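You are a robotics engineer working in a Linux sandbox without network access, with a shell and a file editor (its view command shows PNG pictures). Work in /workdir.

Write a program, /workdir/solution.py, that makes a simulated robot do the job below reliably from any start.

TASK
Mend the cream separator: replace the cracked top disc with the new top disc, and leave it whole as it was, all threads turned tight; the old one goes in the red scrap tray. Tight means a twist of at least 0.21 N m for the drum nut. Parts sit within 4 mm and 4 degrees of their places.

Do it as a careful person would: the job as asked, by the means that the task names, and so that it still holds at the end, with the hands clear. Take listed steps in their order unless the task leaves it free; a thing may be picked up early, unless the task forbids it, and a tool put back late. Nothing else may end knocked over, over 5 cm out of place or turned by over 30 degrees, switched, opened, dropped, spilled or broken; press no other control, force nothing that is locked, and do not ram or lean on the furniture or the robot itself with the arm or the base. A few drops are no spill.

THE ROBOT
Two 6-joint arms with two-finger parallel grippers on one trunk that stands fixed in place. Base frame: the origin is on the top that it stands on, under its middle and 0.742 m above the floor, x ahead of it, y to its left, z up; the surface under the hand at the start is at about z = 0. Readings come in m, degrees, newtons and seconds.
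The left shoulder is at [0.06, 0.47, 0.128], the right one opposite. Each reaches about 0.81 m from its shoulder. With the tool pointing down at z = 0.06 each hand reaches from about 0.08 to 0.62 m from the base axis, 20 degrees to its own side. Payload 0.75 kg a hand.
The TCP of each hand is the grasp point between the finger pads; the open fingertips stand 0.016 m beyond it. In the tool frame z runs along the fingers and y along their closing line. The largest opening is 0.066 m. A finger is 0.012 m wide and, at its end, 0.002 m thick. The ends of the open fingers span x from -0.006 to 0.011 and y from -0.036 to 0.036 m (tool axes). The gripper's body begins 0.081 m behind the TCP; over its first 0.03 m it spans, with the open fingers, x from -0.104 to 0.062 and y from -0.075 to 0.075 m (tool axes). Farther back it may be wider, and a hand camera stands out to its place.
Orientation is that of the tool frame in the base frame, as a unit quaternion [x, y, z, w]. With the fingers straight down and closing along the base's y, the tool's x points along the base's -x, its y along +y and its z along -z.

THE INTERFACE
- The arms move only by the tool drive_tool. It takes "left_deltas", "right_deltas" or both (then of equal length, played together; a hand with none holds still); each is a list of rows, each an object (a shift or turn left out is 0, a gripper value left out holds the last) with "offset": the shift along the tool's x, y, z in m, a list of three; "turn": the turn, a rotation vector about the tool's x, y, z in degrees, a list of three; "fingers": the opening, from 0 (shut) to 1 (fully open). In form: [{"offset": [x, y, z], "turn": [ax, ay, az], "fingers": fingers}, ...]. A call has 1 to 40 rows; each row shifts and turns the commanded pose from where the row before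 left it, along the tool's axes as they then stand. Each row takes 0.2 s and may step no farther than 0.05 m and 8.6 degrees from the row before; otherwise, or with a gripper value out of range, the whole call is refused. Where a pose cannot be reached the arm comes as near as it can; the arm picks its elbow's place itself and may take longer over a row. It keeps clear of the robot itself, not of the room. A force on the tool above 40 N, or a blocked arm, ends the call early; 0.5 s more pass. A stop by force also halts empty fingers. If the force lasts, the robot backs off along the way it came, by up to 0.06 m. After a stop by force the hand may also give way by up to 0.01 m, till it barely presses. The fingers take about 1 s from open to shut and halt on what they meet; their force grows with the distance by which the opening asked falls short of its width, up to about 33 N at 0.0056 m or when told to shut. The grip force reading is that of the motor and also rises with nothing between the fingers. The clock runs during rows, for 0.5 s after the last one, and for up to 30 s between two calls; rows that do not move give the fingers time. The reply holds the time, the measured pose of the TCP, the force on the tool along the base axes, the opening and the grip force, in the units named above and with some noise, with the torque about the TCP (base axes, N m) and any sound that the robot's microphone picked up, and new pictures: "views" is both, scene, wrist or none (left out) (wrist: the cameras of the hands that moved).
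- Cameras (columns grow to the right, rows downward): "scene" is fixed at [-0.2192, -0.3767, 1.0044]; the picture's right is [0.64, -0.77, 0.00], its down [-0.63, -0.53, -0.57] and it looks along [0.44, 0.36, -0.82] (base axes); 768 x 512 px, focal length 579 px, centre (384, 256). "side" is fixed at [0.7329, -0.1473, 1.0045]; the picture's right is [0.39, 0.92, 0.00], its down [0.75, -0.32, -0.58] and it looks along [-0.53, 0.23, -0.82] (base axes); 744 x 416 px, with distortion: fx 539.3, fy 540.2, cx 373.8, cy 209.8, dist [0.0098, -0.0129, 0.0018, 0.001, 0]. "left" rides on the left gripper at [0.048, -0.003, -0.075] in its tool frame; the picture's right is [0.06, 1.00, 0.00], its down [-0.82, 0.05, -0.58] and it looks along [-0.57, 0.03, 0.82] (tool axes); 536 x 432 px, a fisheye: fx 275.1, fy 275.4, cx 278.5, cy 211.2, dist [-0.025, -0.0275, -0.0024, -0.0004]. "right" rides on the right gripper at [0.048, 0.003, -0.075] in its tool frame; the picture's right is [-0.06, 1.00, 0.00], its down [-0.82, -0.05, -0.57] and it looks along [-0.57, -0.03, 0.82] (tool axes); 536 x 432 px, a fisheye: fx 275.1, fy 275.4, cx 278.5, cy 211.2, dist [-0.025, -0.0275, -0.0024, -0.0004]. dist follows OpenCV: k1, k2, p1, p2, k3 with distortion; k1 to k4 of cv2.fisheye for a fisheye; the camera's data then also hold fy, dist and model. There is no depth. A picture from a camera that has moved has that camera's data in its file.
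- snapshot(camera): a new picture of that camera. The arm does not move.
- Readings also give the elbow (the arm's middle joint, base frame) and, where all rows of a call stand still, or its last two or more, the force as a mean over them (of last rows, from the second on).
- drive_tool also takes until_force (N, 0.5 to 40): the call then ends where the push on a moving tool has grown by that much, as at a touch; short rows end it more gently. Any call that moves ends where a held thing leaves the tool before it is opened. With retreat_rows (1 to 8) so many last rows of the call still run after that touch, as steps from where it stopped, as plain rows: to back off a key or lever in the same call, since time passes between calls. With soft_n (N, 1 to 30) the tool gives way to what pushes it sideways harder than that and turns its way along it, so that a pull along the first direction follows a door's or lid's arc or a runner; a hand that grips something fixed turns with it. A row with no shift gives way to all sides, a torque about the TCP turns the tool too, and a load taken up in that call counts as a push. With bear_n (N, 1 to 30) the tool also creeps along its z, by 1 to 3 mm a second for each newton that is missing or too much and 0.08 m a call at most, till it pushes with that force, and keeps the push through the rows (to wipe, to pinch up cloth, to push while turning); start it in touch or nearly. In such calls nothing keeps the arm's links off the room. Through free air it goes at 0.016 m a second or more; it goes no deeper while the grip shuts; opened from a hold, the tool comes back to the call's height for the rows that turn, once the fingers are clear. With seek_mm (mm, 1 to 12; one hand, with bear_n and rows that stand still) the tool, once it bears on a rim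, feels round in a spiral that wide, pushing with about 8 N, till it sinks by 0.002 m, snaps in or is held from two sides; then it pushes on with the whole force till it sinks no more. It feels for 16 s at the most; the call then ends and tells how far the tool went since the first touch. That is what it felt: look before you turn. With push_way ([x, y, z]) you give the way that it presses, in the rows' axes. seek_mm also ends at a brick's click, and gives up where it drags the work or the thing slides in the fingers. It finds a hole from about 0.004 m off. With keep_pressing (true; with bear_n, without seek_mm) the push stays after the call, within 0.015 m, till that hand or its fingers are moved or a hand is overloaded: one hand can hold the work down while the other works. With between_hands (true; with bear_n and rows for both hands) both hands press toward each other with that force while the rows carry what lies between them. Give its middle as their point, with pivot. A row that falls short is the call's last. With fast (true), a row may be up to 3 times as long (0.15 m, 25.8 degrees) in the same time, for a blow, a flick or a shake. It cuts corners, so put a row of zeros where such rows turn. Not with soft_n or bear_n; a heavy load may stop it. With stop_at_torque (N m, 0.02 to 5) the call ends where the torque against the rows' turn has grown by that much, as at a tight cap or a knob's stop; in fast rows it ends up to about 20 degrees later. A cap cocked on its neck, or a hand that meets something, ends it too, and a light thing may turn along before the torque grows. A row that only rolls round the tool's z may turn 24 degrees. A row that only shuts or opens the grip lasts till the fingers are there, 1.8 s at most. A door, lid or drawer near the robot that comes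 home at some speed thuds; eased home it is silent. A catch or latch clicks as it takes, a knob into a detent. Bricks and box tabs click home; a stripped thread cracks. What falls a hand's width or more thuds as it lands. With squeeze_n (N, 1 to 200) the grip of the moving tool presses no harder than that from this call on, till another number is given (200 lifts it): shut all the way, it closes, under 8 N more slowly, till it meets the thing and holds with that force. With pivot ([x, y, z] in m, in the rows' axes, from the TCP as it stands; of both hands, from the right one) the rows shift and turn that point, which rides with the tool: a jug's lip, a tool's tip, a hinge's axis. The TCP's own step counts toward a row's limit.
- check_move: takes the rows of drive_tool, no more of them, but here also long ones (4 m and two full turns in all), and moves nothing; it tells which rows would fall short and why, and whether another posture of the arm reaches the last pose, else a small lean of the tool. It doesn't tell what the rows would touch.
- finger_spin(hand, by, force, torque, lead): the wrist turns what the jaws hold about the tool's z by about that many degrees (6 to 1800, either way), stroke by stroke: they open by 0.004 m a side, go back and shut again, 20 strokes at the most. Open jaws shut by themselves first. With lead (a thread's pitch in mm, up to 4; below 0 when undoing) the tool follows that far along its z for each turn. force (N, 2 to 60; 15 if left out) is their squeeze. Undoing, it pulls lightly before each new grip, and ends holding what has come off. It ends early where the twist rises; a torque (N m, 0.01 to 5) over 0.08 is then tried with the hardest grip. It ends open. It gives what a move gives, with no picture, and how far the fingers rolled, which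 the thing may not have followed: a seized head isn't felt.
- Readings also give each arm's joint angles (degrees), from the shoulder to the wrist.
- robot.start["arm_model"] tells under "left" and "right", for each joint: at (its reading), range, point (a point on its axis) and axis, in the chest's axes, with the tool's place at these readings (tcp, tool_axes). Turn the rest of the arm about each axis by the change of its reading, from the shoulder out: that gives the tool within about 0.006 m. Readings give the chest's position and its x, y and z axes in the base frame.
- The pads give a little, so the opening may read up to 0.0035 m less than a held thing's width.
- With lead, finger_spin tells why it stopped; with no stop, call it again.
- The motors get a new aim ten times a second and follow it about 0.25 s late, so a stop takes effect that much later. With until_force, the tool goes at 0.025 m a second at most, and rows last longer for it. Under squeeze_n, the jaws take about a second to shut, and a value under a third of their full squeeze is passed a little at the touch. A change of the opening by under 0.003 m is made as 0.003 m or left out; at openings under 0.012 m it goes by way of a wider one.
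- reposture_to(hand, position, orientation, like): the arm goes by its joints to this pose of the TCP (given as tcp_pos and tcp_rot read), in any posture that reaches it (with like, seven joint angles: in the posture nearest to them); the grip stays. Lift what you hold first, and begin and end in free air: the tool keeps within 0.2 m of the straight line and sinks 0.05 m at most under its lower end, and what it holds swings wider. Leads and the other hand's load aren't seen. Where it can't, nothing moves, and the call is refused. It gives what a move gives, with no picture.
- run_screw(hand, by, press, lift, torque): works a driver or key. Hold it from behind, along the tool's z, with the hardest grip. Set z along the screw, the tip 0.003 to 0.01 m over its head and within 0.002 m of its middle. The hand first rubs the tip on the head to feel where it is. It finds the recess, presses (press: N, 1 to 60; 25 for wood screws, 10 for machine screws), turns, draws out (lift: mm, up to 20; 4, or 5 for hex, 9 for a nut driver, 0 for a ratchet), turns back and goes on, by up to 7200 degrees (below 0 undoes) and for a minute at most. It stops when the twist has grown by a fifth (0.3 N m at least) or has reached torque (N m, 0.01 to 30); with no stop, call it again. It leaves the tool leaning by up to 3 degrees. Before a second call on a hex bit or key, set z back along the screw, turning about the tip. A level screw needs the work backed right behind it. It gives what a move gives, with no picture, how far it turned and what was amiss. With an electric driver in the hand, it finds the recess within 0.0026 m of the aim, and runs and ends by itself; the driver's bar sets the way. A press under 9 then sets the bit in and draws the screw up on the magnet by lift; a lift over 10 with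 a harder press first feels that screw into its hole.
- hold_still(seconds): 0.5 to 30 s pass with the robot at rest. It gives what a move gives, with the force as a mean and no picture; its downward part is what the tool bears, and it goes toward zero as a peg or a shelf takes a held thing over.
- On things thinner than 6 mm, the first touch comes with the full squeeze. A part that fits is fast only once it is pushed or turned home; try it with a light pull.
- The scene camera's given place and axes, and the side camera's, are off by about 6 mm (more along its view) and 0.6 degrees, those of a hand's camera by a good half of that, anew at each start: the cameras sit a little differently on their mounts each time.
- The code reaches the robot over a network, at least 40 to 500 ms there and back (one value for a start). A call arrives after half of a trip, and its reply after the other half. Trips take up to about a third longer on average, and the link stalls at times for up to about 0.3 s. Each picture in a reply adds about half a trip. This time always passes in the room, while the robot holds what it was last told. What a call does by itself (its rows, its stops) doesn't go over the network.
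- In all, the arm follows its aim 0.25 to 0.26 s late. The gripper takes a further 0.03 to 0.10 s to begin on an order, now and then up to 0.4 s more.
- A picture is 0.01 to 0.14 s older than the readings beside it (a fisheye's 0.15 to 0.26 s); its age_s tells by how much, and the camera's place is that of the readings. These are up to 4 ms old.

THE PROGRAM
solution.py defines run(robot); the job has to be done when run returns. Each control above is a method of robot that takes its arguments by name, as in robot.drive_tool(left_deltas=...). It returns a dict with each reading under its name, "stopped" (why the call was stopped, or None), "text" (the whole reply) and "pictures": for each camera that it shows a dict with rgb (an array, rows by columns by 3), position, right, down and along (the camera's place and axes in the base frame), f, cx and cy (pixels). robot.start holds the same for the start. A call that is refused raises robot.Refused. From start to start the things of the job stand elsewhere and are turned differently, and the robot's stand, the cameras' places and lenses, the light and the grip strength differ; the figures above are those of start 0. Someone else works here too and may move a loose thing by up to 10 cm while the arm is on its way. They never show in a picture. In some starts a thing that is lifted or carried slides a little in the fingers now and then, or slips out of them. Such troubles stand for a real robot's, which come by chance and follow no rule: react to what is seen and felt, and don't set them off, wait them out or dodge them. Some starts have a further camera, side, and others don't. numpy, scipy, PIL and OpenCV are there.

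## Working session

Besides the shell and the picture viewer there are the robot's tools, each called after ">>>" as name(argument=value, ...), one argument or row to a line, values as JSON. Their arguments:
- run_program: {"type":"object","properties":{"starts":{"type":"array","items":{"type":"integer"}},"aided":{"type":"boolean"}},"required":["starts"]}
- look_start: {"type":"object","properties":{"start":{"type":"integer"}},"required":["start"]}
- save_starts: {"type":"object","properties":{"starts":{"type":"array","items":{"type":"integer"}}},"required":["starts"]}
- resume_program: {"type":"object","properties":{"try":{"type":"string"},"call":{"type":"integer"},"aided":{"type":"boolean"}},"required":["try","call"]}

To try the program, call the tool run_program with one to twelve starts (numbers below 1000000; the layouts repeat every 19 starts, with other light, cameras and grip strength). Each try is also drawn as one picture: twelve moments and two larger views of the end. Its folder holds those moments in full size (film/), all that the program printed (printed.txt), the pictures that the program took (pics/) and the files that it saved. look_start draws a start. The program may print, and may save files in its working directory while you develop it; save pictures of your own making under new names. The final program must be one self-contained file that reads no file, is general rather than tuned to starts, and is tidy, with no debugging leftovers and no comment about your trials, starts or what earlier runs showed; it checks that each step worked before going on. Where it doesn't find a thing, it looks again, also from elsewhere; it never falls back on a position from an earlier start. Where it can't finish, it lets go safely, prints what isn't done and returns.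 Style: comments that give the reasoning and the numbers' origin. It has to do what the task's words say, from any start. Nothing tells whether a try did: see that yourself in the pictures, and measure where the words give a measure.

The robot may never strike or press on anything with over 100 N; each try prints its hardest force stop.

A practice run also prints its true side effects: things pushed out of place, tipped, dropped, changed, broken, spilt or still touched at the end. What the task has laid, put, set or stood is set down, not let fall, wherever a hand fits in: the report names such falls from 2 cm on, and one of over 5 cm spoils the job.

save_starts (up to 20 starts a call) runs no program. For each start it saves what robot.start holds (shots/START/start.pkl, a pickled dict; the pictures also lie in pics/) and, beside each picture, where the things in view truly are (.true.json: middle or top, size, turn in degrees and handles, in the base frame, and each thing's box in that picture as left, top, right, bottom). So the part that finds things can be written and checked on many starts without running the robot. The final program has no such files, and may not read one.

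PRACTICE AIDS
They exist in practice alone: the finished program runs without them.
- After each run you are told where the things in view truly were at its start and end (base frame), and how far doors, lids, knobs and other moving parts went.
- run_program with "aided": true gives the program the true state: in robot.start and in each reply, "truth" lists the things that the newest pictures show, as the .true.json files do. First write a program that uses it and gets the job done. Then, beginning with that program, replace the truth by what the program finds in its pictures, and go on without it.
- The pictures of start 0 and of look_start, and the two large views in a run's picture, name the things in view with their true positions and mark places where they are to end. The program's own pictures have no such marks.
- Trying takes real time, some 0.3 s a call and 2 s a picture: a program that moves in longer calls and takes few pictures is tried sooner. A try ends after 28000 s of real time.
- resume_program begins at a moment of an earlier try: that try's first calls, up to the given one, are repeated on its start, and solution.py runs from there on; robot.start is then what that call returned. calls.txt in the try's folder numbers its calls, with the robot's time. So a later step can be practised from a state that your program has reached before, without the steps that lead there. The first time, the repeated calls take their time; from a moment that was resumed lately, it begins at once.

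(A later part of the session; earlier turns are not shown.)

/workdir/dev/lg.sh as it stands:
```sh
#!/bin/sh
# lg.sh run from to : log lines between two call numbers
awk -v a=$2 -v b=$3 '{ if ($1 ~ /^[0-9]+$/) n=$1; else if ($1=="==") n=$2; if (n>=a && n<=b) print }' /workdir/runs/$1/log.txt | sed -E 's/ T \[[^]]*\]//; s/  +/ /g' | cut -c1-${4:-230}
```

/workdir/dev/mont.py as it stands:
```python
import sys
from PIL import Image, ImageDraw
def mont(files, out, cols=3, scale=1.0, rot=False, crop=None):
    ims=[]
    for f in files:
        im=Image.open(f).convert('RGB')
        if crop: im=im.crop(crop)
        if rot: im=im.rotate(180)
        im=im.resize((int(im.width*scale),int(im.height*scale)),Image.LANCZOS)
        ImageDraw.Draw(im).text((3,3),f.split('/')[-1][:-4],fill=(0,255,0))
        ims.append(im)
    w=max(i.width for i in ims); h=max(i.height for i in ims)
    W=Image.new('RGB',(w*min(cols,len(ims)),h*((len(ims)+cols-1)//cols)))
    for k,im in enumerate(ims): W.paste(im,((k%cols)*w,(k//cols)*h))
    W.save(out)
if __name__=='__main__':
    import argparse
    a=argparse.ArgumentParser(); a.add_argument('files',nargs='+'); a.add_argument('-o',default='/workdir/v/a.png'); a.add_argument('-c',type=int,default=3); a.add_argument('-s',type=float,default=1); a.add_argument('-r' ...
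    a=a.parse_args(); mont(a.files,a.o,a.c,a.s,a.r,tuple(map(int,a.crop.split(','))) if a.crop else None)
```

```bash
cd /workdir; for s in 9 10 12 13 14 15 16 17 18 6; do echo "--- $s"; grep -E "STOCK|TWIST" runs/019_start$s/log.txt | tail -n +9 | sed -E 's/  +/ /g; s/new disc \[[^]]*\] \[[^]]*\] \| hood \[[^]]*\] \[[^]]*\] \| nut \[[^]]*\] \[[^]]*\]//' | cut -c1-200; done
```

```text
--- 9
 STOCK ['hood'] new disc [ 0.8 -1. 0.6] [-0.6 -0.5 44.9]
 STOCK ['nut'] new disc [ 0.5 -0.8 0.8] [-0.6 -0.4 44.9] | hood [-0.1 0.2 0. ] [-0. 0.1 0.4]
 TWIST 0.07770855959323678
 TWIST 0.41761910473899977
 STOCK ['blue spout'] 
 STOCK ['yellow spout']  | blue spout [-0.9 0.2 -0.2] [-0. 0.1 -0.4]
 STOCK ['bowl']  | blue spout [-0.7 0.2 -0.2] [0.2 0.1 1.1] | yellow spout [ 0.4 0.3 -0.2] [-0.1 0. 0.3]
 STOCK []  | blue spout [-1.1 0.4 -0.2] [0.2 0.2 0.1] | yellow spout [ 0.3 0.4 -0.3] [-0.2 0. 2.1] | bowl [ 1.4 -0. 0.1] [-0. -0.1 0.1]
--- 10
 STOCK ['hood'] new disc [-0.2 0.1 0.1] [ 0. -0. -15.]
 STOCK ['nut'] new disc [-0.2 0.1 0. ] [ 0. -0. -15.] | hood [-0.7 -0.3 0.1] [-0. -0.1 0.1]
 TWIST 0.07503196010307969
 TWIST 0.39520040003077167
 STOCK ['blue spout'] 
 STOCK ['yellow spout']  | blue spout [-0.8 -1.5 -0.2] [0. 0.2 0.5]
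 STOCK ['bowl']  | blue spout [-1.1 -1. -0.4] [0. 0.2 0. ] | yellow spout [-0. 0.8 -0.1] [-0. -0.1 -0. ]
 STOCK []  | blue spout [-1.3 -0.9 -0.4] [-0. 0.2 0.1] | yellow spout [ 0.5 0.9 -0.1] [-0.1 -0.1 0.3] | bowl [ 0.6 -0.1 0. ] [-0.3 0. 0.2]
--- 12
 STOCK ['hood'] new disc [ 0.7 -1.3 0.5] [-0.3 -0.2 15. ]
 STOCK ['nut'] new disc [ 0.5 -1.1 0.7] [-0.3 -0.2 15.1] | hood [ 0.4 -0.3 0.1] [ 0. 0.2 -0.1]
 TWIST 0.07208055637206383
 TWIST 0.0646739980987642
 TWIST 0.4223530188650928
 STOCK ['blue spout'] 
 STOCK ['yellow spout']  | blue spout [-0.9 -1.3 -0.3] [0. 0.2 0.5]
 STOCK ['bowl']  | blue spout [-0.7 -1.3 -0.4] [0.1 0.1 0.4] | yellow spout [-0.6 1.6 -0.2] [-0.2 0. -0.3]
 STOCK []  | blue spout [-0.7 -0.8 -0.4] [0.1 0.1 0.7] | yellow spout [-0.8 1.4 -0.2] [-0.2 0. -0.8] | bowl [ 0.3 -0.4 0. ] [-0.1 -0. -0.1]
--- 13
 STOCK ['hood'] new disc [0.9 0.1 1.1] [ 1. -0.5 -30.2]
 STOCK ['nut'] new disc [ 1. -0. 1.1] [ 0.8 -0.6 -30.2] | hood [-0.2 -0.2 0.1] [-0. 0.2 0.1]
 TWIST 0.07633539546929836
 TWIST 0.07025518073301446
 TWIST 0.4432434884980624
 STOCK ['blue spout'] 
 STOCK ['yellow spout']  | blue spout [-0.3 1.6 -0.1] [-0. 0. 0.4]
 STOCK ['bowl']  | blue spout [-0.3 1.4 -0.2] [0.2 0.1 2.3] | yellow spout [-0.3 -0.1 -0.1] [-0.2 -0.1 0.5]
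 STOCK []  | blue spout [-0.6 1.7 -0.2] [0.2 0.1 0.6] | yellow spout [-1. -0. -0.1] [-0.2 -0.1 1.4] | bowl [ 0.5 -0.3 0. ] [-0.1 -0. 14.9]
--- 14
 STOCK ['nut'] new disc [-0.1 -0.1 0.1] [ -0. 0. -29.6] | hood [-0.4 0.1 -0.1] [ 0. -0.1 -14.8]
 TWIST 0.06075874257291141
 TWIST 0.38159947741134553
 STOCK ['blue spout'] 
 STOCK ['yellow spout']  | blue spout [-0.6 0.4 -0. ] [0.1 0.3 0.3]
 STOCK ['bowl']  | blue spout [-0.8 0.9 -0.3] [ 0.1 -0. 0.9] | yellow spout [ 1.9 -0.6 -0.2] [ 0. -0.2 -0. ]
 STOCK []  | blue spout [-0.8 0.6 -0.4] [ 0. -0.1 1.3] | yellow spout [ 0.3 -1.3 -0.4] [ 0. -0.1 0.1] | bowl [-0.5 1.5 0.4] [-0. 0.1 0.1]
--- 15
 STOCK ['hood'] new disc [-0.5 -0.1 -0. ] [ 0. -0. -15.2]
 STOCK ['nut'] new disc [-0.5 -0. 0. ] [ 0. -0. -15.2] | hood [0.2 0.1 0. ] [ 0. 0.1 -14.8]
 TWIST 0.06384980396742351
 TWIST 0.05145259440423793
 TWIST 0.3802138865154847
 STOCK ['blue spout'] 
 STOCK ['yellow spout']  | blue spout [-0.4 -0.6 -0.2] [ 0. 0.2 -0.1]
 STOCK ['bowl']  | blue spout [-0.7 -0.5 -0.3] [-0. 0.3 -0.4] | yellow spout [-0.2 0.2 -0.3] [ 0.1 -0.1 -0.1]
 STOCK []  | blue spout [-0.5 -0.2 -0.3] [-0. 0.3 0.2] | yellow spout [-0.8 0.6 -0.3] [ 0.1 -0.1 -1.2] | bowl [0.8 1.6 0.2] [-0. -0. 0.]
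--- 16
 STOCK ['nut'] new disc [-0.7 -0.5 0.2] [ 0.2 -0. 15.1] | hood [-0.3 -0.2 0.1] [-0. 0.3 0.2]
 TWIST 0.05916723387115312
 TWIST 0.05915806312926801
 TWIST 0.45176011205042255
 STOCK ['blue spout'] 
 STOCK ['yellow spout']  | blue spout [-0.6 0.2 -0.2] [-0. 0.1 0.1]
 STOCK ['yellow spout']  | blue spout [-0.6 0.2 -0.2] [-0. 0.1 0.2]
 STOCK ['yellow spout']  | blue spout [-0.6 0.1 -0.1] [-0. 0.1 0.5]
 STOCK ['bowl']  | blue spout [-0.6 0.1 -0.4] [-0. 0.2 1.6] | yellow spout [ 0.4 -0.4 -0.1] [ 0.1 0. -0.5]
 STOCK []  | blue spout [-0.6 0.1 -0.4] [-0. 0.2 0.3] | yellow spout [ 0.4 -0.4 -0.1] [ 0.1 0. -0.5] | bowl [ 0.1 -0.1 0. ] [-0.2 -0. 15.3]
--- 17
 STOCK ['nut'] new disc [-0.3 -0.4 0.1] [ 0. -0. -29.9] | hood [-0.2 -0.8 0.2] [ 0. 0.2 -0. ]
 TWIST 0.0642226982184823
 TWIST 0.10163321624937384
 TWIST 0.4035411658278398
 STOCK ['blue spout'] 
 STOCK ['yellow spout']  | blue spout [-1.8 1.3 -0.3] [0. 0.2 0.1]
 STOCK ['bowl']  | blue spout [-1.3 0.7 -0.3] [0.2 0.2 1.5] | yellow spout [1. 0.5 0. ] [-0.1 0. -0.5]
 STOCK ['blue spout']  | blue spout [-2. 1.7 -0.2] [0.2 0.3 1.1] | yellow spout [ 0.3 0.5 -0.1] [-0.2 0. 0.3] | bowl [ 0.3 -1.6 0.2] [-0.1 0. 14.7]
 STOCK ['bowl']  | blue spout [-1.4 1.1 -0.2] [0.2 0.2 1.3] | yellow spout [ 0.4 0.6 -0.1] [-0.2 0. 0.4]
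 STOCK ['bowl']  | blue spout [-1.4 1. -0.2] [0.2 0.2 1.5] | yellow spout [ 0.4 0.6 -0.1] [-0.2 0. 0.3]
 STOCK ['blue spout']  | blue spout [-2.5 1.9 -0.2] [0.2 0.2 1.2] | yellow spout [ 0.9 1.4 -0.1] [-0.2 0. -0.1] | bowl [ 0.4 -1.2 0.2] [-0.1 -0. 14.8]
 STOCK ['blue spout']  | blue spout [-2.2 -1.6 -0.2] [0.2 0.1 3.3] | yellow spout [ 0.3 3.2 -0. ] [-0.2 0.1 4.5]
 STOCK ['blue spout']  | blue spout [-2. -1.8 -0.3] [0.1 0.1 3.3]
 STOCK ['yellow spout']  | blue spout [-0.1 0.4 -0.2] [0. 0. 0.]
 STOCK ['bowl']  | blue spout [ 0.3 0.1 -0.2] [0.1 0.1 0.7] | yellow spout [-0.2 -1.1 -0.1] [-0.2 0. -0.5]
 STOCK []  | blue spout [-0.1 0.6 -0.2] [0.1 0.1 0.3] | yellow spout [-0.5 -1.1 -0.1] [-0.2 0. -0.3] | bowl [ 0.8 -1.5 0.1] [-0.1 0. 14.8]
--- 18
 STOCK ['nut'] new disc [ 0.2 -0.7 0.7] [ 0.6 -0.7 -0. ] | hood [-0.6 -0.4 -0.1] [ 0.1 -0. -0.1]
 TWIST 0.05521858423632804
 TWIST 0.41259752568991315
 STOCK ['blue spout'] 
 STOCK ['yellow spout']  | blue spout [-0.2 -0.3 -0.1] [ 0. 0.2 -0.1]
 STOCK ['bowl']  | blue spout [-0.4 0. -0.3] [ 0. 0.2 -0.9] | yellow spout [-0.5 -1.4 -0.1] [ 0.1 -0. 0. ]
 STOCK []  | blue spout [-0.7 0.8 -0.3] [-0. 0.2 -1.2] | yellow spout [-2. -0.9 -0.2] [0.1 0. 0.4] | bowl [0.5 1. 0.2] [ 0. -0. 15.1]
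--- 6
 STOCK ['hood'] new disc [-0.3 -1. 0. ] [-0. -0. -0.2]
 STOCK ['nut'] new disc [-0.4 -1. -0. ] [-0. -0. -0.1] | hood [ 0.8 -0.5 0.1] [ -0. -0. -15.1]
 TWIST 0.08199176816396439
 TWIST 0.3196124185248028
 TWIST 0.3793657403699848
 STOCK ['blue spout'] 
 STOCK ['blue spout'] 
 STOCK ['yellow spout']  | blue spout [ 0.2 -0.9 -0. ] [0. 0.3 0.2]
 STOCK ['bowl']  | blue spout [-0.9 -0.5 -0.1] [0.1 0.3 0.1] | yellow spout [ 0. 0.7 -0.3] [0. 0.1 0.2]
 STOCK []  | blue spout [-1.1 -0.4 -0.1] [ 0. 0.2 -0.3] | yellow spout [ 0.1 0.6 -0.2] [0. 0.1 0.5] | bowl [ 2.1 -1.1 0.1] [-0.1 0.1 -0.2]
```

```bash
cd /workdir; dev/lg.sh 019_start9 336 392 | grep -v "PIPE\|== "
```

```text
 337 444s l 6 d [ 8.3 -0.3 15. ] [ 0. -0. 0.3] {'until_force': 10} -> [351.5 39.3 194.3] F [2.1, -2.9, 0.8] op 24.8 33.6 j -10.7 
 338 445s l 5 d [ 5. -0.2 12. ] [-0.1 0.4 -0.1] {'until_force': 10} -> [352.5 39.5 188.2] F [0.5, -1.1, 1.0] op 24.8 32.8 j -10.8 
 339 446s l 3 d [ 2.4 -0.9 6.4] [ 0.3 0.8 -0.2] {'until_force': 10} -> [353. 38.8 182.2] F [-1.2, 1.2, 0.4] op 24.8 32.7 j -10.5 
 lower left 0.8
 see hand True 26/0.69/n236/z0.3 new disc [357.2 45.4 140.3] tilt 0.3 yaw 14.5 [err [0. 0. 1.] tilt 1 yaw 36.0] 
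 see hand True 19/0.67/n115/z0.7 base [355.4 45.8 11.9] tilt 0.1 yaw -0.6 [err [ 1. 1. -0.] tilt 0 yaw -90.0] 
 held rel aim [ 1.6 -0.3 38.6] [-0.4 -0.1 15.1]
 miss [-1.6 0.3 -1.6] 0.4 deg False
 341 448s l 2 d [ 0.8 -1.1 -0. ] [ 0.3 0.2 -0. ] -> [352.4 38.5 181.9] F [0.5, -0.1, 1.0] op 24.8 33.4 j -10.4 
 see hand True 26/0.69/n236/z0.3 new disc [356.4 44.9 140.2] tilt 0.5 yaw 14.5 [err [1. 1. 1.] tilt 1 yaw 36.0] 
 see hand True 21/0.69/n118/z0.6 base [355.5 45.7 11.9] tilt 0.1 yaw -0.6 [err [ 1. 1. -0.] tilt 0 yaw -90.0] 
 held rel aim [ 0.8 -0.8 38.4] [-0.4 0.2 15.2]
 miss [-0.8 0.8 -1.4] 0.5 deg False
 343 450s l 2 d [ 0.8 -0.3 -0. ] [ 0.1 0.2 -0. ] -> [351. 40.5 179. ] F [-1.4, 2.4, -0.9] op 24.8 32.6 j -10.4 
 344 450s l 2 d [-2.6 0.6 -0. ] [-0.2 -0.7 0. ] -> [351.9 39.4 179.7] F [-1.6, 2.4, -0.4] op 24.8 33.0 j -10.4 
 345 452s l 2 d [-1.2 0.2 -0. ] [-0. -0.3 0. ] -> [352.3 38.6 180.3] F [-1.8, 1.3, -0.6] op 24.8 32.9 j -10.4 
 see hand True 26/0.69/n237/z0.2 new disc [356.3 45.2 138.2] tilt 0.4 yaw 14.6 [err [0. 1. 1.] tilt 1 yaw 36.0] 
 see hand True 20/0.67/n122/z0.7 base [355.5 45.6 11.9] tilt 0.1 yaw -0.6 [err [ 1. 1. -0.] tilt 0 yaw -90.0] 
 held rel aim [ 0.7 -0.5 36.5] [-0.2 0.3 15.2]
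 miss [-0.7 0.5 0.5] 0.4 deg True
 347 454s l 9 d [14. -2.8 24.7] [-0.1 0. 0.5] {'until_force': 10} -> [352.3 37.8 175.7] F [-2.1, 2.4, 0.2] op 24.8 32.4 j -10.7 stopped in row 4 (left hand): the force on the tool changed by as much as was asked; the commanded pos
 348 455s l 7 d [11.5 -1.6 20.6] [-0.1 0.4 0.4] {'until_force': 10} -> [351.8 38.3 175.2] F [-1.1, 2.6, -1.1] op 24.4 33.4 j -10.7 stopped in row 4 (left hand): the force on the tool changed by as much as was asked; the commanded 
 349 457s l 7 d [10.6 -1.4 20.5] [-0.1 -0.1 0.1] {'until_force': 10} -> [352.4 38. 171.1] F [-0.9, 2.9, -1.3] op 23.3 32.6 j -10.7 stopped in row 6 (left hand): the force on the tool changed by as much as was asked; the commanded 
 350 458s l 6 d [ 9.2 -1.6 16.6] [0.1 0.4 0.2] {'until_force': 10} -> [352.5 37.6 166. ] F [-0.6, 1.0, 1.5] op 23.3 33.2 j -11.3 stopped in row 6 (left hand): the force on the tool changed by as much as was asked; the commanded po
 351 460s l 5 d [ 7.1 -1.2 11.9] [ 0.1 0.6 -0.1] {'until_force': 10} -> [352.4 37.9 167.3] F [-0.9, 1.1, -1.5] op 23.3 32.7 j -11.2 stopped in row 4 (left hand): the force on the tool changed by as much as was asked; the commanded
 352 462s l 5 d [ 7.4 -1.4 13.2] [ 0.2 0.5 -0.3] {'until_force': 10} -> [351.6 37.5 166.3] F [-1.5, 0.4, -0.7] op 23.3 32.8 j -11.4 stopped in row 4 (left hand): the force on the tool changed by as much as was asked; the commanded
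 lower left 22.2
>>> The new disc is held up 22 mm above its place.
 353 463s l 4 d [-24.7 3.7 -45.4] [-0.2 0. -0.3] -> [353. 37.3 209.3] F [0.2, 0.5, -1.4] op 23.3 33.2 j -10.6 
 354 464s l 2 d [-3.1 -0. -8.4] [-0.2 -1.7 -0. ] -> [352.8 36.9 217.2] F [0.7, -3.8, 0.3] op 23.3 33.2 j -10.5 
 355 465s l 2 d [ 1. 0.6 -1.7] [-0.5 -0. -0. ] -> [353.5 38.2 219.5] F [2.4, -3.3, 1.1] op 23.3 33.3 j -10.0 
 see hand True -6/0.25/n237/z3.5 11/0.54/n220/z3.3 new disc [352.8 52. 179. ] tilt 19.0 yaw 15.3 [err [ 2. -1. -0.] tilt 23 yaw 48.0] 
 see hand True 18/0.67/n92/z0.6 base [355.6 45.7 11.9] tilt 0.1 yaw -0.6 [err [ 1. 1. -0.] tilt 0 yaw -90.0] 
 held rel aim [-3.1 6.3 76.7] [17.1 8. 14.9]
 357 467s l 4 d [12.5 -5. 6. ] [ -1.4 -18.8 0.7] -> [346.4 42.7 207.7] F [2.1, -3.1, -0.2] op 23.3 32.8 j -16.2 
 see hand True 14/0.63/n218/z4.1 25/0.68/n218/z0.6 new disc [355. 48.2 165.3] tilt 3.6 yaw 14.4 [err [ 1. 0. -0.] tilt 4 yaw 50.0] 
 see hand True 22/0.73/n113/z1.5 base [355.8 45.4 11.9] tilt 0.1 yaw -0.6 [err [ 1. 0. -0.] tilt 0 yaw -90.0] 
 held rel aim [-0.8 2.4 64.1] [ 3.4 0. 15. ]
 miss [ 0.7 -2.4 -1.9] 3.4 deg False
 359 469s l 2 d [0.2 0.2 0.1] [ 0.6 -3.1 -1. ] -> [346. 42.1 208.1] F [1.6, -2.9, 0.0] op 23.3 33.3 j -21.1 
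 see hand True 27/0.71/n219/z0.3 new disc [355.3 44.5 167. ] tilt 0.1 yaw 14.2 [err [ 1. -0. 1.] tilt 1 yaw 49.0] 
 see hand True 20/0.72/n110/z1.8 base [355.9 45. 11.9] tilt 0.1 yaw -0.6 [err [ 1. -0. -0.] tilt 0 yaw -90.0] 
 held rel aim [-0.8 -0. 65. ] [ 0. -0. 14.9]
 miss [ 0.8 0. -3. ] 0.1 deg True
 361 471s l 7 d [15.3 -1. 12.8] [-0. -0. -0.] {'until_force': 10} -> [345.1 43.4 199.9] F [0.2, -0.9, 0.9] op 23.3 33.0 j -23.7 
 362 473s l 4 d [6.5 0.4 9.1] [ 0.3 1.3 -0.1] {'until_force': 10} -> [347. 42.5 187.2] F [-0.7, 1.0, -0.7] op 23.3 33.8 j -25.6 
 363 474s l 3 d [ 3.7 -0.6 4.9] [-0.2 0.1 0.4] {'until_force': 10} -> [349.2 41.7 184. ] F [0.3, -0.5, 1.3] op 23.3 33.5 j -25.4 
 364 475s l 2 d [ 2.2 -2. 1.5] [ 0.2 0.1 -0. ] {'until_force': 10} -> [347.8 40.1 180.7] F [-0.1, 0.8, 1.1] op 23.3 33.1 j -25.1 
 lower left -0.6
 365 476s l 2 d [ 0.6 -0.1 0. ] [ 0. 0.2 -0. ] -> [347.2 41.5 178.8] F [-1.0, 0.8, 0.5] op 23.3 32.4 j -24.2 
 366 477s l 2 d [-0.7 -0.1 -0. ] [ 0. -0.2 -0. ] -> [346.6 40.5 179. ] F [0.0, -0.1, 0.6] op 23.3 32.8 j -24.9 
 367 478s l 2 d [-0.2 0.9 -0. ] [-0.3 -0. 0. ] -> [346.5 40.5 178.8] F [-0.6, 1.1, 0.1] op 23.3 33.3 j -24.9 
 368 479s l 2 d [-0.2 1. -0. ] [-0.3 -0.1 0. ] -> [348.1 41.3 178.2] F [-0.1, 0.7, 0.1] op 23.3 33.0 j -23.4 
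 369 480s l 2 d [-2.3 -0.4 -2.1] [ 0.3 -0.5 0.2] -> [347.1 39.5 179.4] F [-0.2, -0.7, 0.5] op 23.3 33.0 j -26.3 
 370 481s l 2 d [0.8 0.8 0. ] [-0.2 0.2 0. ] -> [348.2 40.6 179.1] F [-0.2, -0.6, 0.0] op 23.3 33.4 j -25.0 
 371 482s l 2 d [ 0.4 -0.6 -0. ] [ 0.2 0.1 -0. ] -> [348.4 40.8 178.9] F [1.9, -0.5, -0.3] op 23.3 33.1 j -24.6 
 372 483s l 2 d [ 0.3 -0.8 -0. ] [ 0.2 0.1 -0. ] -> [348.4 41. 178.7] F [1.1, 0.1, -0.6] op 23.3 33.1 j -24.3 
 see hand True 25/0.68/n219/z0.3 new disc [357.8 44.3 137. ] tilt 0.3 yaw 14.5 [err [1. 0. 1.] tilt 1 yaw 50.0] 
 see hand True 20/0.68/n116/z1.0 base [355.7 45.1 11.9] tilt 0.1 yaw -0.6 [err [ 1. 0. -0.] tilt 0 yaw -90.0] 
 held rel aim [ 2. -0.9 35.4] [ 0.1 0. 15.2]
 miss [-2. 1. 1.6] 0.2 deg False
 374 484s l 2 d [ 1.1 -1.1 -0. ] [ 0.3 0.3 -0. ] -> [345.3 40.2 177.5] F [-0.7, 0.9, -1.3] op 23.3 32.4 j -26.9 
 375 486s l 2 d [-2.6 2.4 -2.3] [-0.7 -0.5 -0.1] -> [346.5 41.8 176.9] F [1.3, -0.3, -0.5] op 23.3 33.0 j -24.9 
 376 486s l 2 d [-3.7 0.6 -2. ] [-0.1 -0.8 0.2] -> [348.3 41.2 178.4] F [1.5, -1.4, 0.4] op 23.3 33.0 j -25.2 
 377 488s l 2 d [ 0.3 -0.7 -0. ] [ 0.2 0.1 -0. ] -> [348.4 41.3 178.5] F [2.0, -1.7, 0.3] op 23.3 32.5 j -25.2 
 378 488s l 2 d [ 0.3 -0.9 -0. ] [ 0.3 0.1 -0. ] -> [348.1 41.5 178.2] F [0.2, -0.9, -1.0] op 23.3 32.6 j -25.0 
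 379 490s l 2 d [-2.2 -0.7 -2. ] [-0.1 -0.4 0.1] -> [347. 41.2 178.3] F [1.7, -1.4, -0.6] op 23.3 32.7 j -24.4 
 380 490s l 2 d [-2.2 0.4 -1.7] [-0.1 -0.4 0. ] -> [347. 41.4 179.9] F [1.1, -1.1, -1.4] op 23.3 33.1 j -24.2 
 see hand True 24/0.66/n219/z0.2 new disc [356.6 44.5 138.4] tilt 0.4 yaw 14.4 [err [1. 0. 1.] tilt 1 yaw 50.0] 
 see hand True 20/0.67/n116/z0.7 base [355.8 45. 11.9] tilt 0.1 yaw -0.6 [err [ 1. -0. -0.] tilt 0 yaw -90.0] 
 held rel aim [ 0.6 -0.4 36.3] [ 0.1 0.3 15. ]
 miss [-0.6 0.4 0.7] 0.3 deg True
 382 493s l 9 d [22.5 -3. 17.2] [-0.1 -0.1 0.3] {'until_force': 10} -> [346. 41.1 173.7] F [0.3, 0.2, -0.4] op 23.3 32.8 j -31.4 stopped in row 8 (left hand): the force on the tool changed by as much as was asked; the commanded po
 383 495s l 7 d [16.5 -0.9 13.7] [-0.1 1.5 -0.7] {'until_force': 10} -> [347. 40.9 163.3] F [0.1, 0.9, 0.7] op 23.3 32.9 j -30.2 stopped in row 7 (left hand): the force on the tool changed by as much as was asked; the commanded po
 384 496s l 4 d [ 8.7 -0.7 6.9] [-0.1 0.7 0.1] {'until_force': 10} -> [346.9 41.6 162.4] F [-1.4, 0.4, -1.8] op 23.3 33.2 j -29.3 stopped in row 3 (left hand): the force on the tool changed by as much as was asked; the commanded p
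 385 498s l 4 d [ 7.5 -0.9 6.8] [ 0.2 0.5 -0.1] {'until_force': 10} -> [346.7 41.4 162.3] F [-0.3, 0.8, -0.7] op 23.3 32.5 j -30.3 stopped in row 4 (left hand): the force on the tool changed by as much as was asked; the commanded 
 lower left 18.0
>>> The new disc is held up 18 mm above its place.
 386 499s l 4 d [-43.6 5.7 -34.9] [-0.1 -0.1 -0.1] -> [347.6 42.5 207. ] F [-0.3, -0.2, -2.4] op 23.3 32.5 j -20.0 
 387 500s l 2 d [-9.2 0.1 -6.9] [ 0.1 -1.2 -0.1] -> [347.2 41.9 218.3] F [0.2, -0.8, -1.6] op 23.3 32.5 j -19.5 
 388 501s l 2 d [-0.6 0.1 0.4] [ 0.3 0.2 -0.2] -> [346. 40.5 220.7] F [0.6, -0.9, -2.0] op 23.3 32.9 j -21.3 
 see hand True 25/0.69/n218/z0.8 new disc [354.7 42.6 179.1] tilt 0.6 yaw 13.7 [err [ 1. -0. 1.] tilt 0 yaw 49.0] 
 see hand True 19/0.76/n75/z1.2 base [355.9 44.8 11.9] tilt 0.1 yaw -0.6 [err [ 1. -0. -0.] tilt 0 yaw -90.0] 
 held rel aim [-1.2 -2.1 77.1] [-0.4 0.3 14.3]
 390 503s l 2 d [12.4 0.2 8.6] [-0.7 0.2 -0.1] -> [348.2 41.3 217.5] F [1.2, -0.7, 0.3] op 23.3 33.2 j -20.2 
 391 504s l 2 d [ 8.5 -1.7 6.6] [0.3 1.2 0.7] -> [347.2 41.5 210.5] F [0.5, 0.6, 0.8] op 23.3 32.8 j -20.7 
 392 505s l 2 d [ 2.6 -0.4 3. ] [ 0.1 0.3 -0.2] -> [347.3 41.1 206.1] F [-0.5, -0.1, 0.9] op 23.3 32.9 j -21.0 
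 see hand True 26/0.70/n219/z0.3 new disc [357.1 43.8 164.3] tilt 0.3 yaw 14.3 [err [ 1. -0. -0.] tilt 0 yaw 50.0] 
 see hand True 21/0.72/n112/z1.1 base [355.8 44.8 11.9] tilt 0.1 yaw -0.6 [err [ 1. -0. -0.] tilt 0 yaw -90.0] 
 held rel aim [ 1.2 -1. 62.8] [-0.2 -0.4 14.9]
 miss [-1.2 1. -0.8] 0.5 deg True
```

```bash
cd /workdir; dev/lg.sh 019_start12 296 332 200| grep -v "PIPE\|== \|see hand"; python dev/mont.py runs/019_start9/ov/03{40,46,56,81}_left.jpg -c 2 -s 1.0
```

```text
 296 456s l 8 d [ 74.6 166.4 -35.9] [ -6.3 0. -12.4] -> [360.6 44.6 209.6] F [3.2, -3.3, 1.6] op 25.0 32.9 j -9.9 
 held rel aim [ 4.4 -2.6 66.5] [ 0.7 0.4 15.3]
 298 458s l 2 d [ 6.5 -2.4 2. ] [-0. -0.8 0.3] -> [357.3 48.1 205.1] F [2.4, -3.5, 0.6] op 25.0 33.2 j -10.4 
 299 459s l 2 d [-0.3 -1.5 -0. ] [ 0.4 -0.1 -0. ] -> [355.6 46.9 205.5] F [2.5, -2.9, 0.8] op 25.0 33.4 j -10.2 
 held rel aim [-0.3 -0.6 62.5] [-0. 0.1 14.9]
 miss [ 0.3 0.6 -0.5] 0.1 deg True
 301 462s l 6 d [ 8.1 1.1 15.6] [-0.2 0. -0.1] {'until_force': 10} -> [355.8 47.7 192. ] F [1.5, -1.7, 0.7] op 25.0 33.2 j -10.3 
 302 463s l 4 d [ 4.4 0.3 11. ] [-0. 0.4 -0.1] {'until_force': 10} -> [355.6 46.7 187.3] F [-0.4, -1.1, 0.8] op 25.0 33.2 j -10.6 
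 303 464s l 3 d [3.1 0.9 6.4] [-0. 0.8 -0.1] {'until_force': 10} -> [355.4 47.1 182.6] F [-0.3, 0.5, 0.2] op 25.0 33.3 j -10.6 
 304 466s l 2 d [0.5 0.8 2.4] [-0. 0.5 -0.1] {'until_force': 10} -> [354.7 47.6 176. ] F [-1.9, 2.7, 0.1] op 25.0 33.2 j -10.6 
 lower left -4.2
 305 467s l 2 d [-3.1 1. -3.2] [-0.3 -0.6 0. ] -> [355.9 47. 178.6] F [-1.6, 1.9, -1.7] op 25.0 32.9 j -10.6 
 held rel aim [-0.5 -0.4 35.9] [ 0.4 0.4 14.9]
 miss [0.5 0.4 1.1] 0.6 deg True
 307 469s l 8 d [12.7 1.5 24.8] [-0.4 -0.5 -0.1] {'until_force': 10} -> [356.8 46.6 174.3] F [-0.6, 0.4, -1.6] op 25.0 32.8 j -10.7 stopped in row 5 (left hand): the force on the tool changed by as mu
 308 471s l 7 d [10.9 0.5 20.6] [-0. 0.2 -0.3] {'until_force': 10} -> [356.2 47.4 162.9] F [-1.7, 2.8, -1.1] op 25.0 32.7 j -10.2 stopped in row 7 (left hand): the force on the tool changed by as much
 309 473s l 4 d [ 4.9 0.4 10.8] [ 0.3 0.1 -0.1] {'until_force': 10} -> [356.5 46.9 163.1] F [-1.4, 1.7, -0.2] op 25.0 32.8 j -10.4 stopped in row 4 (left hand): the force on the tool changed by as muc
 310 474s l 5 d [ 5.5 0.4 10.7] [0.2 0.4 0. ] {'until_force': 10} -> [355.8 47.6 162.9] F [-2.1, 2.3, -1.8] op 25.0 34.0 j -10.4 stopped in row 4 (left hand): the force on the tool changed by as much 
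 lower left 19.9
>>> The new disc is held up 20 mm above its place.
 311 476s l 4 d [-24.3 -1.6 -48.3] [ 0.2 -0. 0.3] -> [356.4 46.4 204.3] F [-0.3, 0.4, -1.4] op 25.0 32.9 j -9.5 
 312 477s l 2 d [ -4.2 -0.9 -12.1] [-0.1 -1.3 0.4] -> [355.2 47.7 218.5] F [0.0, -1.8, -0.1] op 25.0 33.0 j -10.0 
 313 478s l 2 d [-0.3 0.2 1.7] [ 0.3 0.3 -0.3] -> [355.1 47.3 222.9] F [-0.7, 0.9, -1.7] op 25.0 33.2 j -9.9 
 held rel aim [-0.3 -0.5 79.9] [-0.2 -0.4 14.9]
 315 480s l 2 d [ 8.1 1.2 15.9] [ 0.2 0.3 -0.4] -> [356.4 46.2 213.9] F [0.6, -1.3, 1.2] op 25.0 33.2 j -10.0 
 316 481s l 2 d [4.6 0.3 7.3] [-0.1 1. 0.2] -> [356.1 47. 209.2] F [0.6, -0.8, 0.9] op 25.0 33.4 j -10.1 
 317 482s l 2 d [1.6 0. 3.5] [-0. 0.9 0.2] -> [356.2 48.1 200.9] F [-1.0, 3.3, -1.4] op 25.0 33.4 j -10.3 
 318 484s l 2 d [-2.9 -0.8 -3.5] [ 0. -0.6 0. ] -> [356.4 47.5 203.4] F [-2.4, 2.7, -1.4] op 25.0 32.7 j -10.1 
 held rel aim [ 0.5 0.4 60.5] [ 0.5 0.2 15. ]
 miss [-0.5 -0.4 1.5] 0.5 deg True
 320 486s l 5 d [ 7.1 -0. 13.8] [-0. -0.5 -0.1] {'until_force': 10} -> [356.8 46.5 191.2] F [1.4, -1.1, 2.1] op 25.0 32.9 j -10.2 
 321 488s l 4 d [5.6 0.1 9.5] [0.1 0.2 0. ] {'until_force': 10} -> [356.8 46.6 183.1] F [0.7, 0.2, 1.2] op 25.0 33.0 j -10.4 
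 322 489s l 2 d [ 1.9 -0.1 2.3] [0. 0.5 0. ] {'until_force': 10} -> [356.3 47.2 179.8] F [1.1, 0.3, 0.4] op 25.0 33.0 j -10.7 
 lower left -0.4
 held rel aim [ 0. -0.3 37.4] [-0.1 -0. 14.9]
 miss [-0. 0.3 -0.4] 0.2 deg True
 324 492s l 9 d [13.3 1.1 26.2] [-0.2 0.1 -0.2] {'until_force': 10} -> [355.8 47.4 151.2] F [0.0, -1.7, 1.1] op 25.0 33.3 j -11.3 
 325 494s l 4 d [3.2 0.8 7.6] [-0.2 0. -0.2] {'until_force': 10} -> [356.3 47.3 144.5] F [-2.4, 3.3, 7.4] op 25.0 32.8 j -11.4 
 326 495s l 2 d [0.5 0.2 1.5] [-0. 0.1 -0.2] {'until_force': 10} -> [356.5 47.2 144.1] F [-3.3, 4.5, 9.7] op 25.0 33.3 j -10.9 
 lower left 1.2
 327 498s l 2 d [0 0 0] [0 0 0] 0.6969696969696969 -> [356.8 47. 144.1] F [0.3, -2.0, 0.8] op 46.0 0.1 j -10.8 
 328 499s l 4 d [-21.5 -1.3 -42.8] [ 0.2 -0. 0.2] -> [354.8 47.2 170.6] F [-0.1, 0.2, -2.4] op 46.0 0.0 j -10.0 
 329 500s l 3 d [-10. 0.5 -19.1] [-0.8 -2.4 0.6] -> [356.4 47.8 191.3] F [-0.1, -0.1, -0.3] op 46.0 0.0 j -10.0 
 330 502s l 2 d [-1.1 -0.6 -0.4] [ 0.1 -0.1 0.1] -> [357.2 46.9 194.5] F [-0.3, 0.1, -2.1] op 46.0 0.1 j -9.9 
 new disc [355.6 44.3 102.3] tilt 0.2 yaw 13.9 [err [ 1. 0. -0.] tilt 0 yaw -150.0]
 332 506s l 15 d [ 268.9 210.5 -197. ] [ -8.4 23.5 -50.6] -> [278.4 432.1 294.5] F [0.2, 0.2, -0.3] op 46.0 0.0 j -4.1 
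 missing False 45/0.80/n200/z0.4 24/0.61/n162/z0.6 base [354.7 45.7 11.9] tilt 0.1 yaw -1.1
 missing False 32/0.69/n145/z1.6 6/0.57/n34/z1.8 tray [ 260.4 -249.9 12. ] tilt 0.0 yaw 0.5 [err [-10. 0. 0.] tilt 0 yaw -90.0]
 missing False 24/0.84/n80/z0.2 19/0.82/n58/z0.4 hood [245.8 171.2 12. ] tilt 0.1 yaw -0.2 [err [-0. 1. 0.] tilt 0 yaw -89.0]
 missing False 7/0.93/n13/z0.3 10/0.87/n21/z0.3 nut [399.5 233.6 11.8] tilt 0.1 yaw -60.3 [err [ 2. 2. -0.] tilt 0 yaw 62.0]
 missing False -inf/0.00/n0/z0.0 26/0.75/n145/z0.9 blue spout [446.6 354. 11.6] tilt 0.1 yaw 120.1 [err [ 1. -0. -0.] tilt 0 yaw 120.0]
 missing False 31/0.80/n200/z0.8 20/0.72/n98/z1.3 yellow spout [ 423.9 -165.2 11.6] tilt 0.1 yaw -89.8 [err [-0. 1. -1.] tilt 0 yaw -90.0]
 missing False 7/0.95/n11/z0.2 25/0.75/n130/z0.5 bowl [276.5 345.9 12. ] tilt 0.3 yaw -0.2 [err [ 1. 1. -0.] tilt 0 yaw -89.0]
 STOCK ['hood'] new disc [ 0.7 -1.3 0.5] [-0.3 -0.2 15. ]
```

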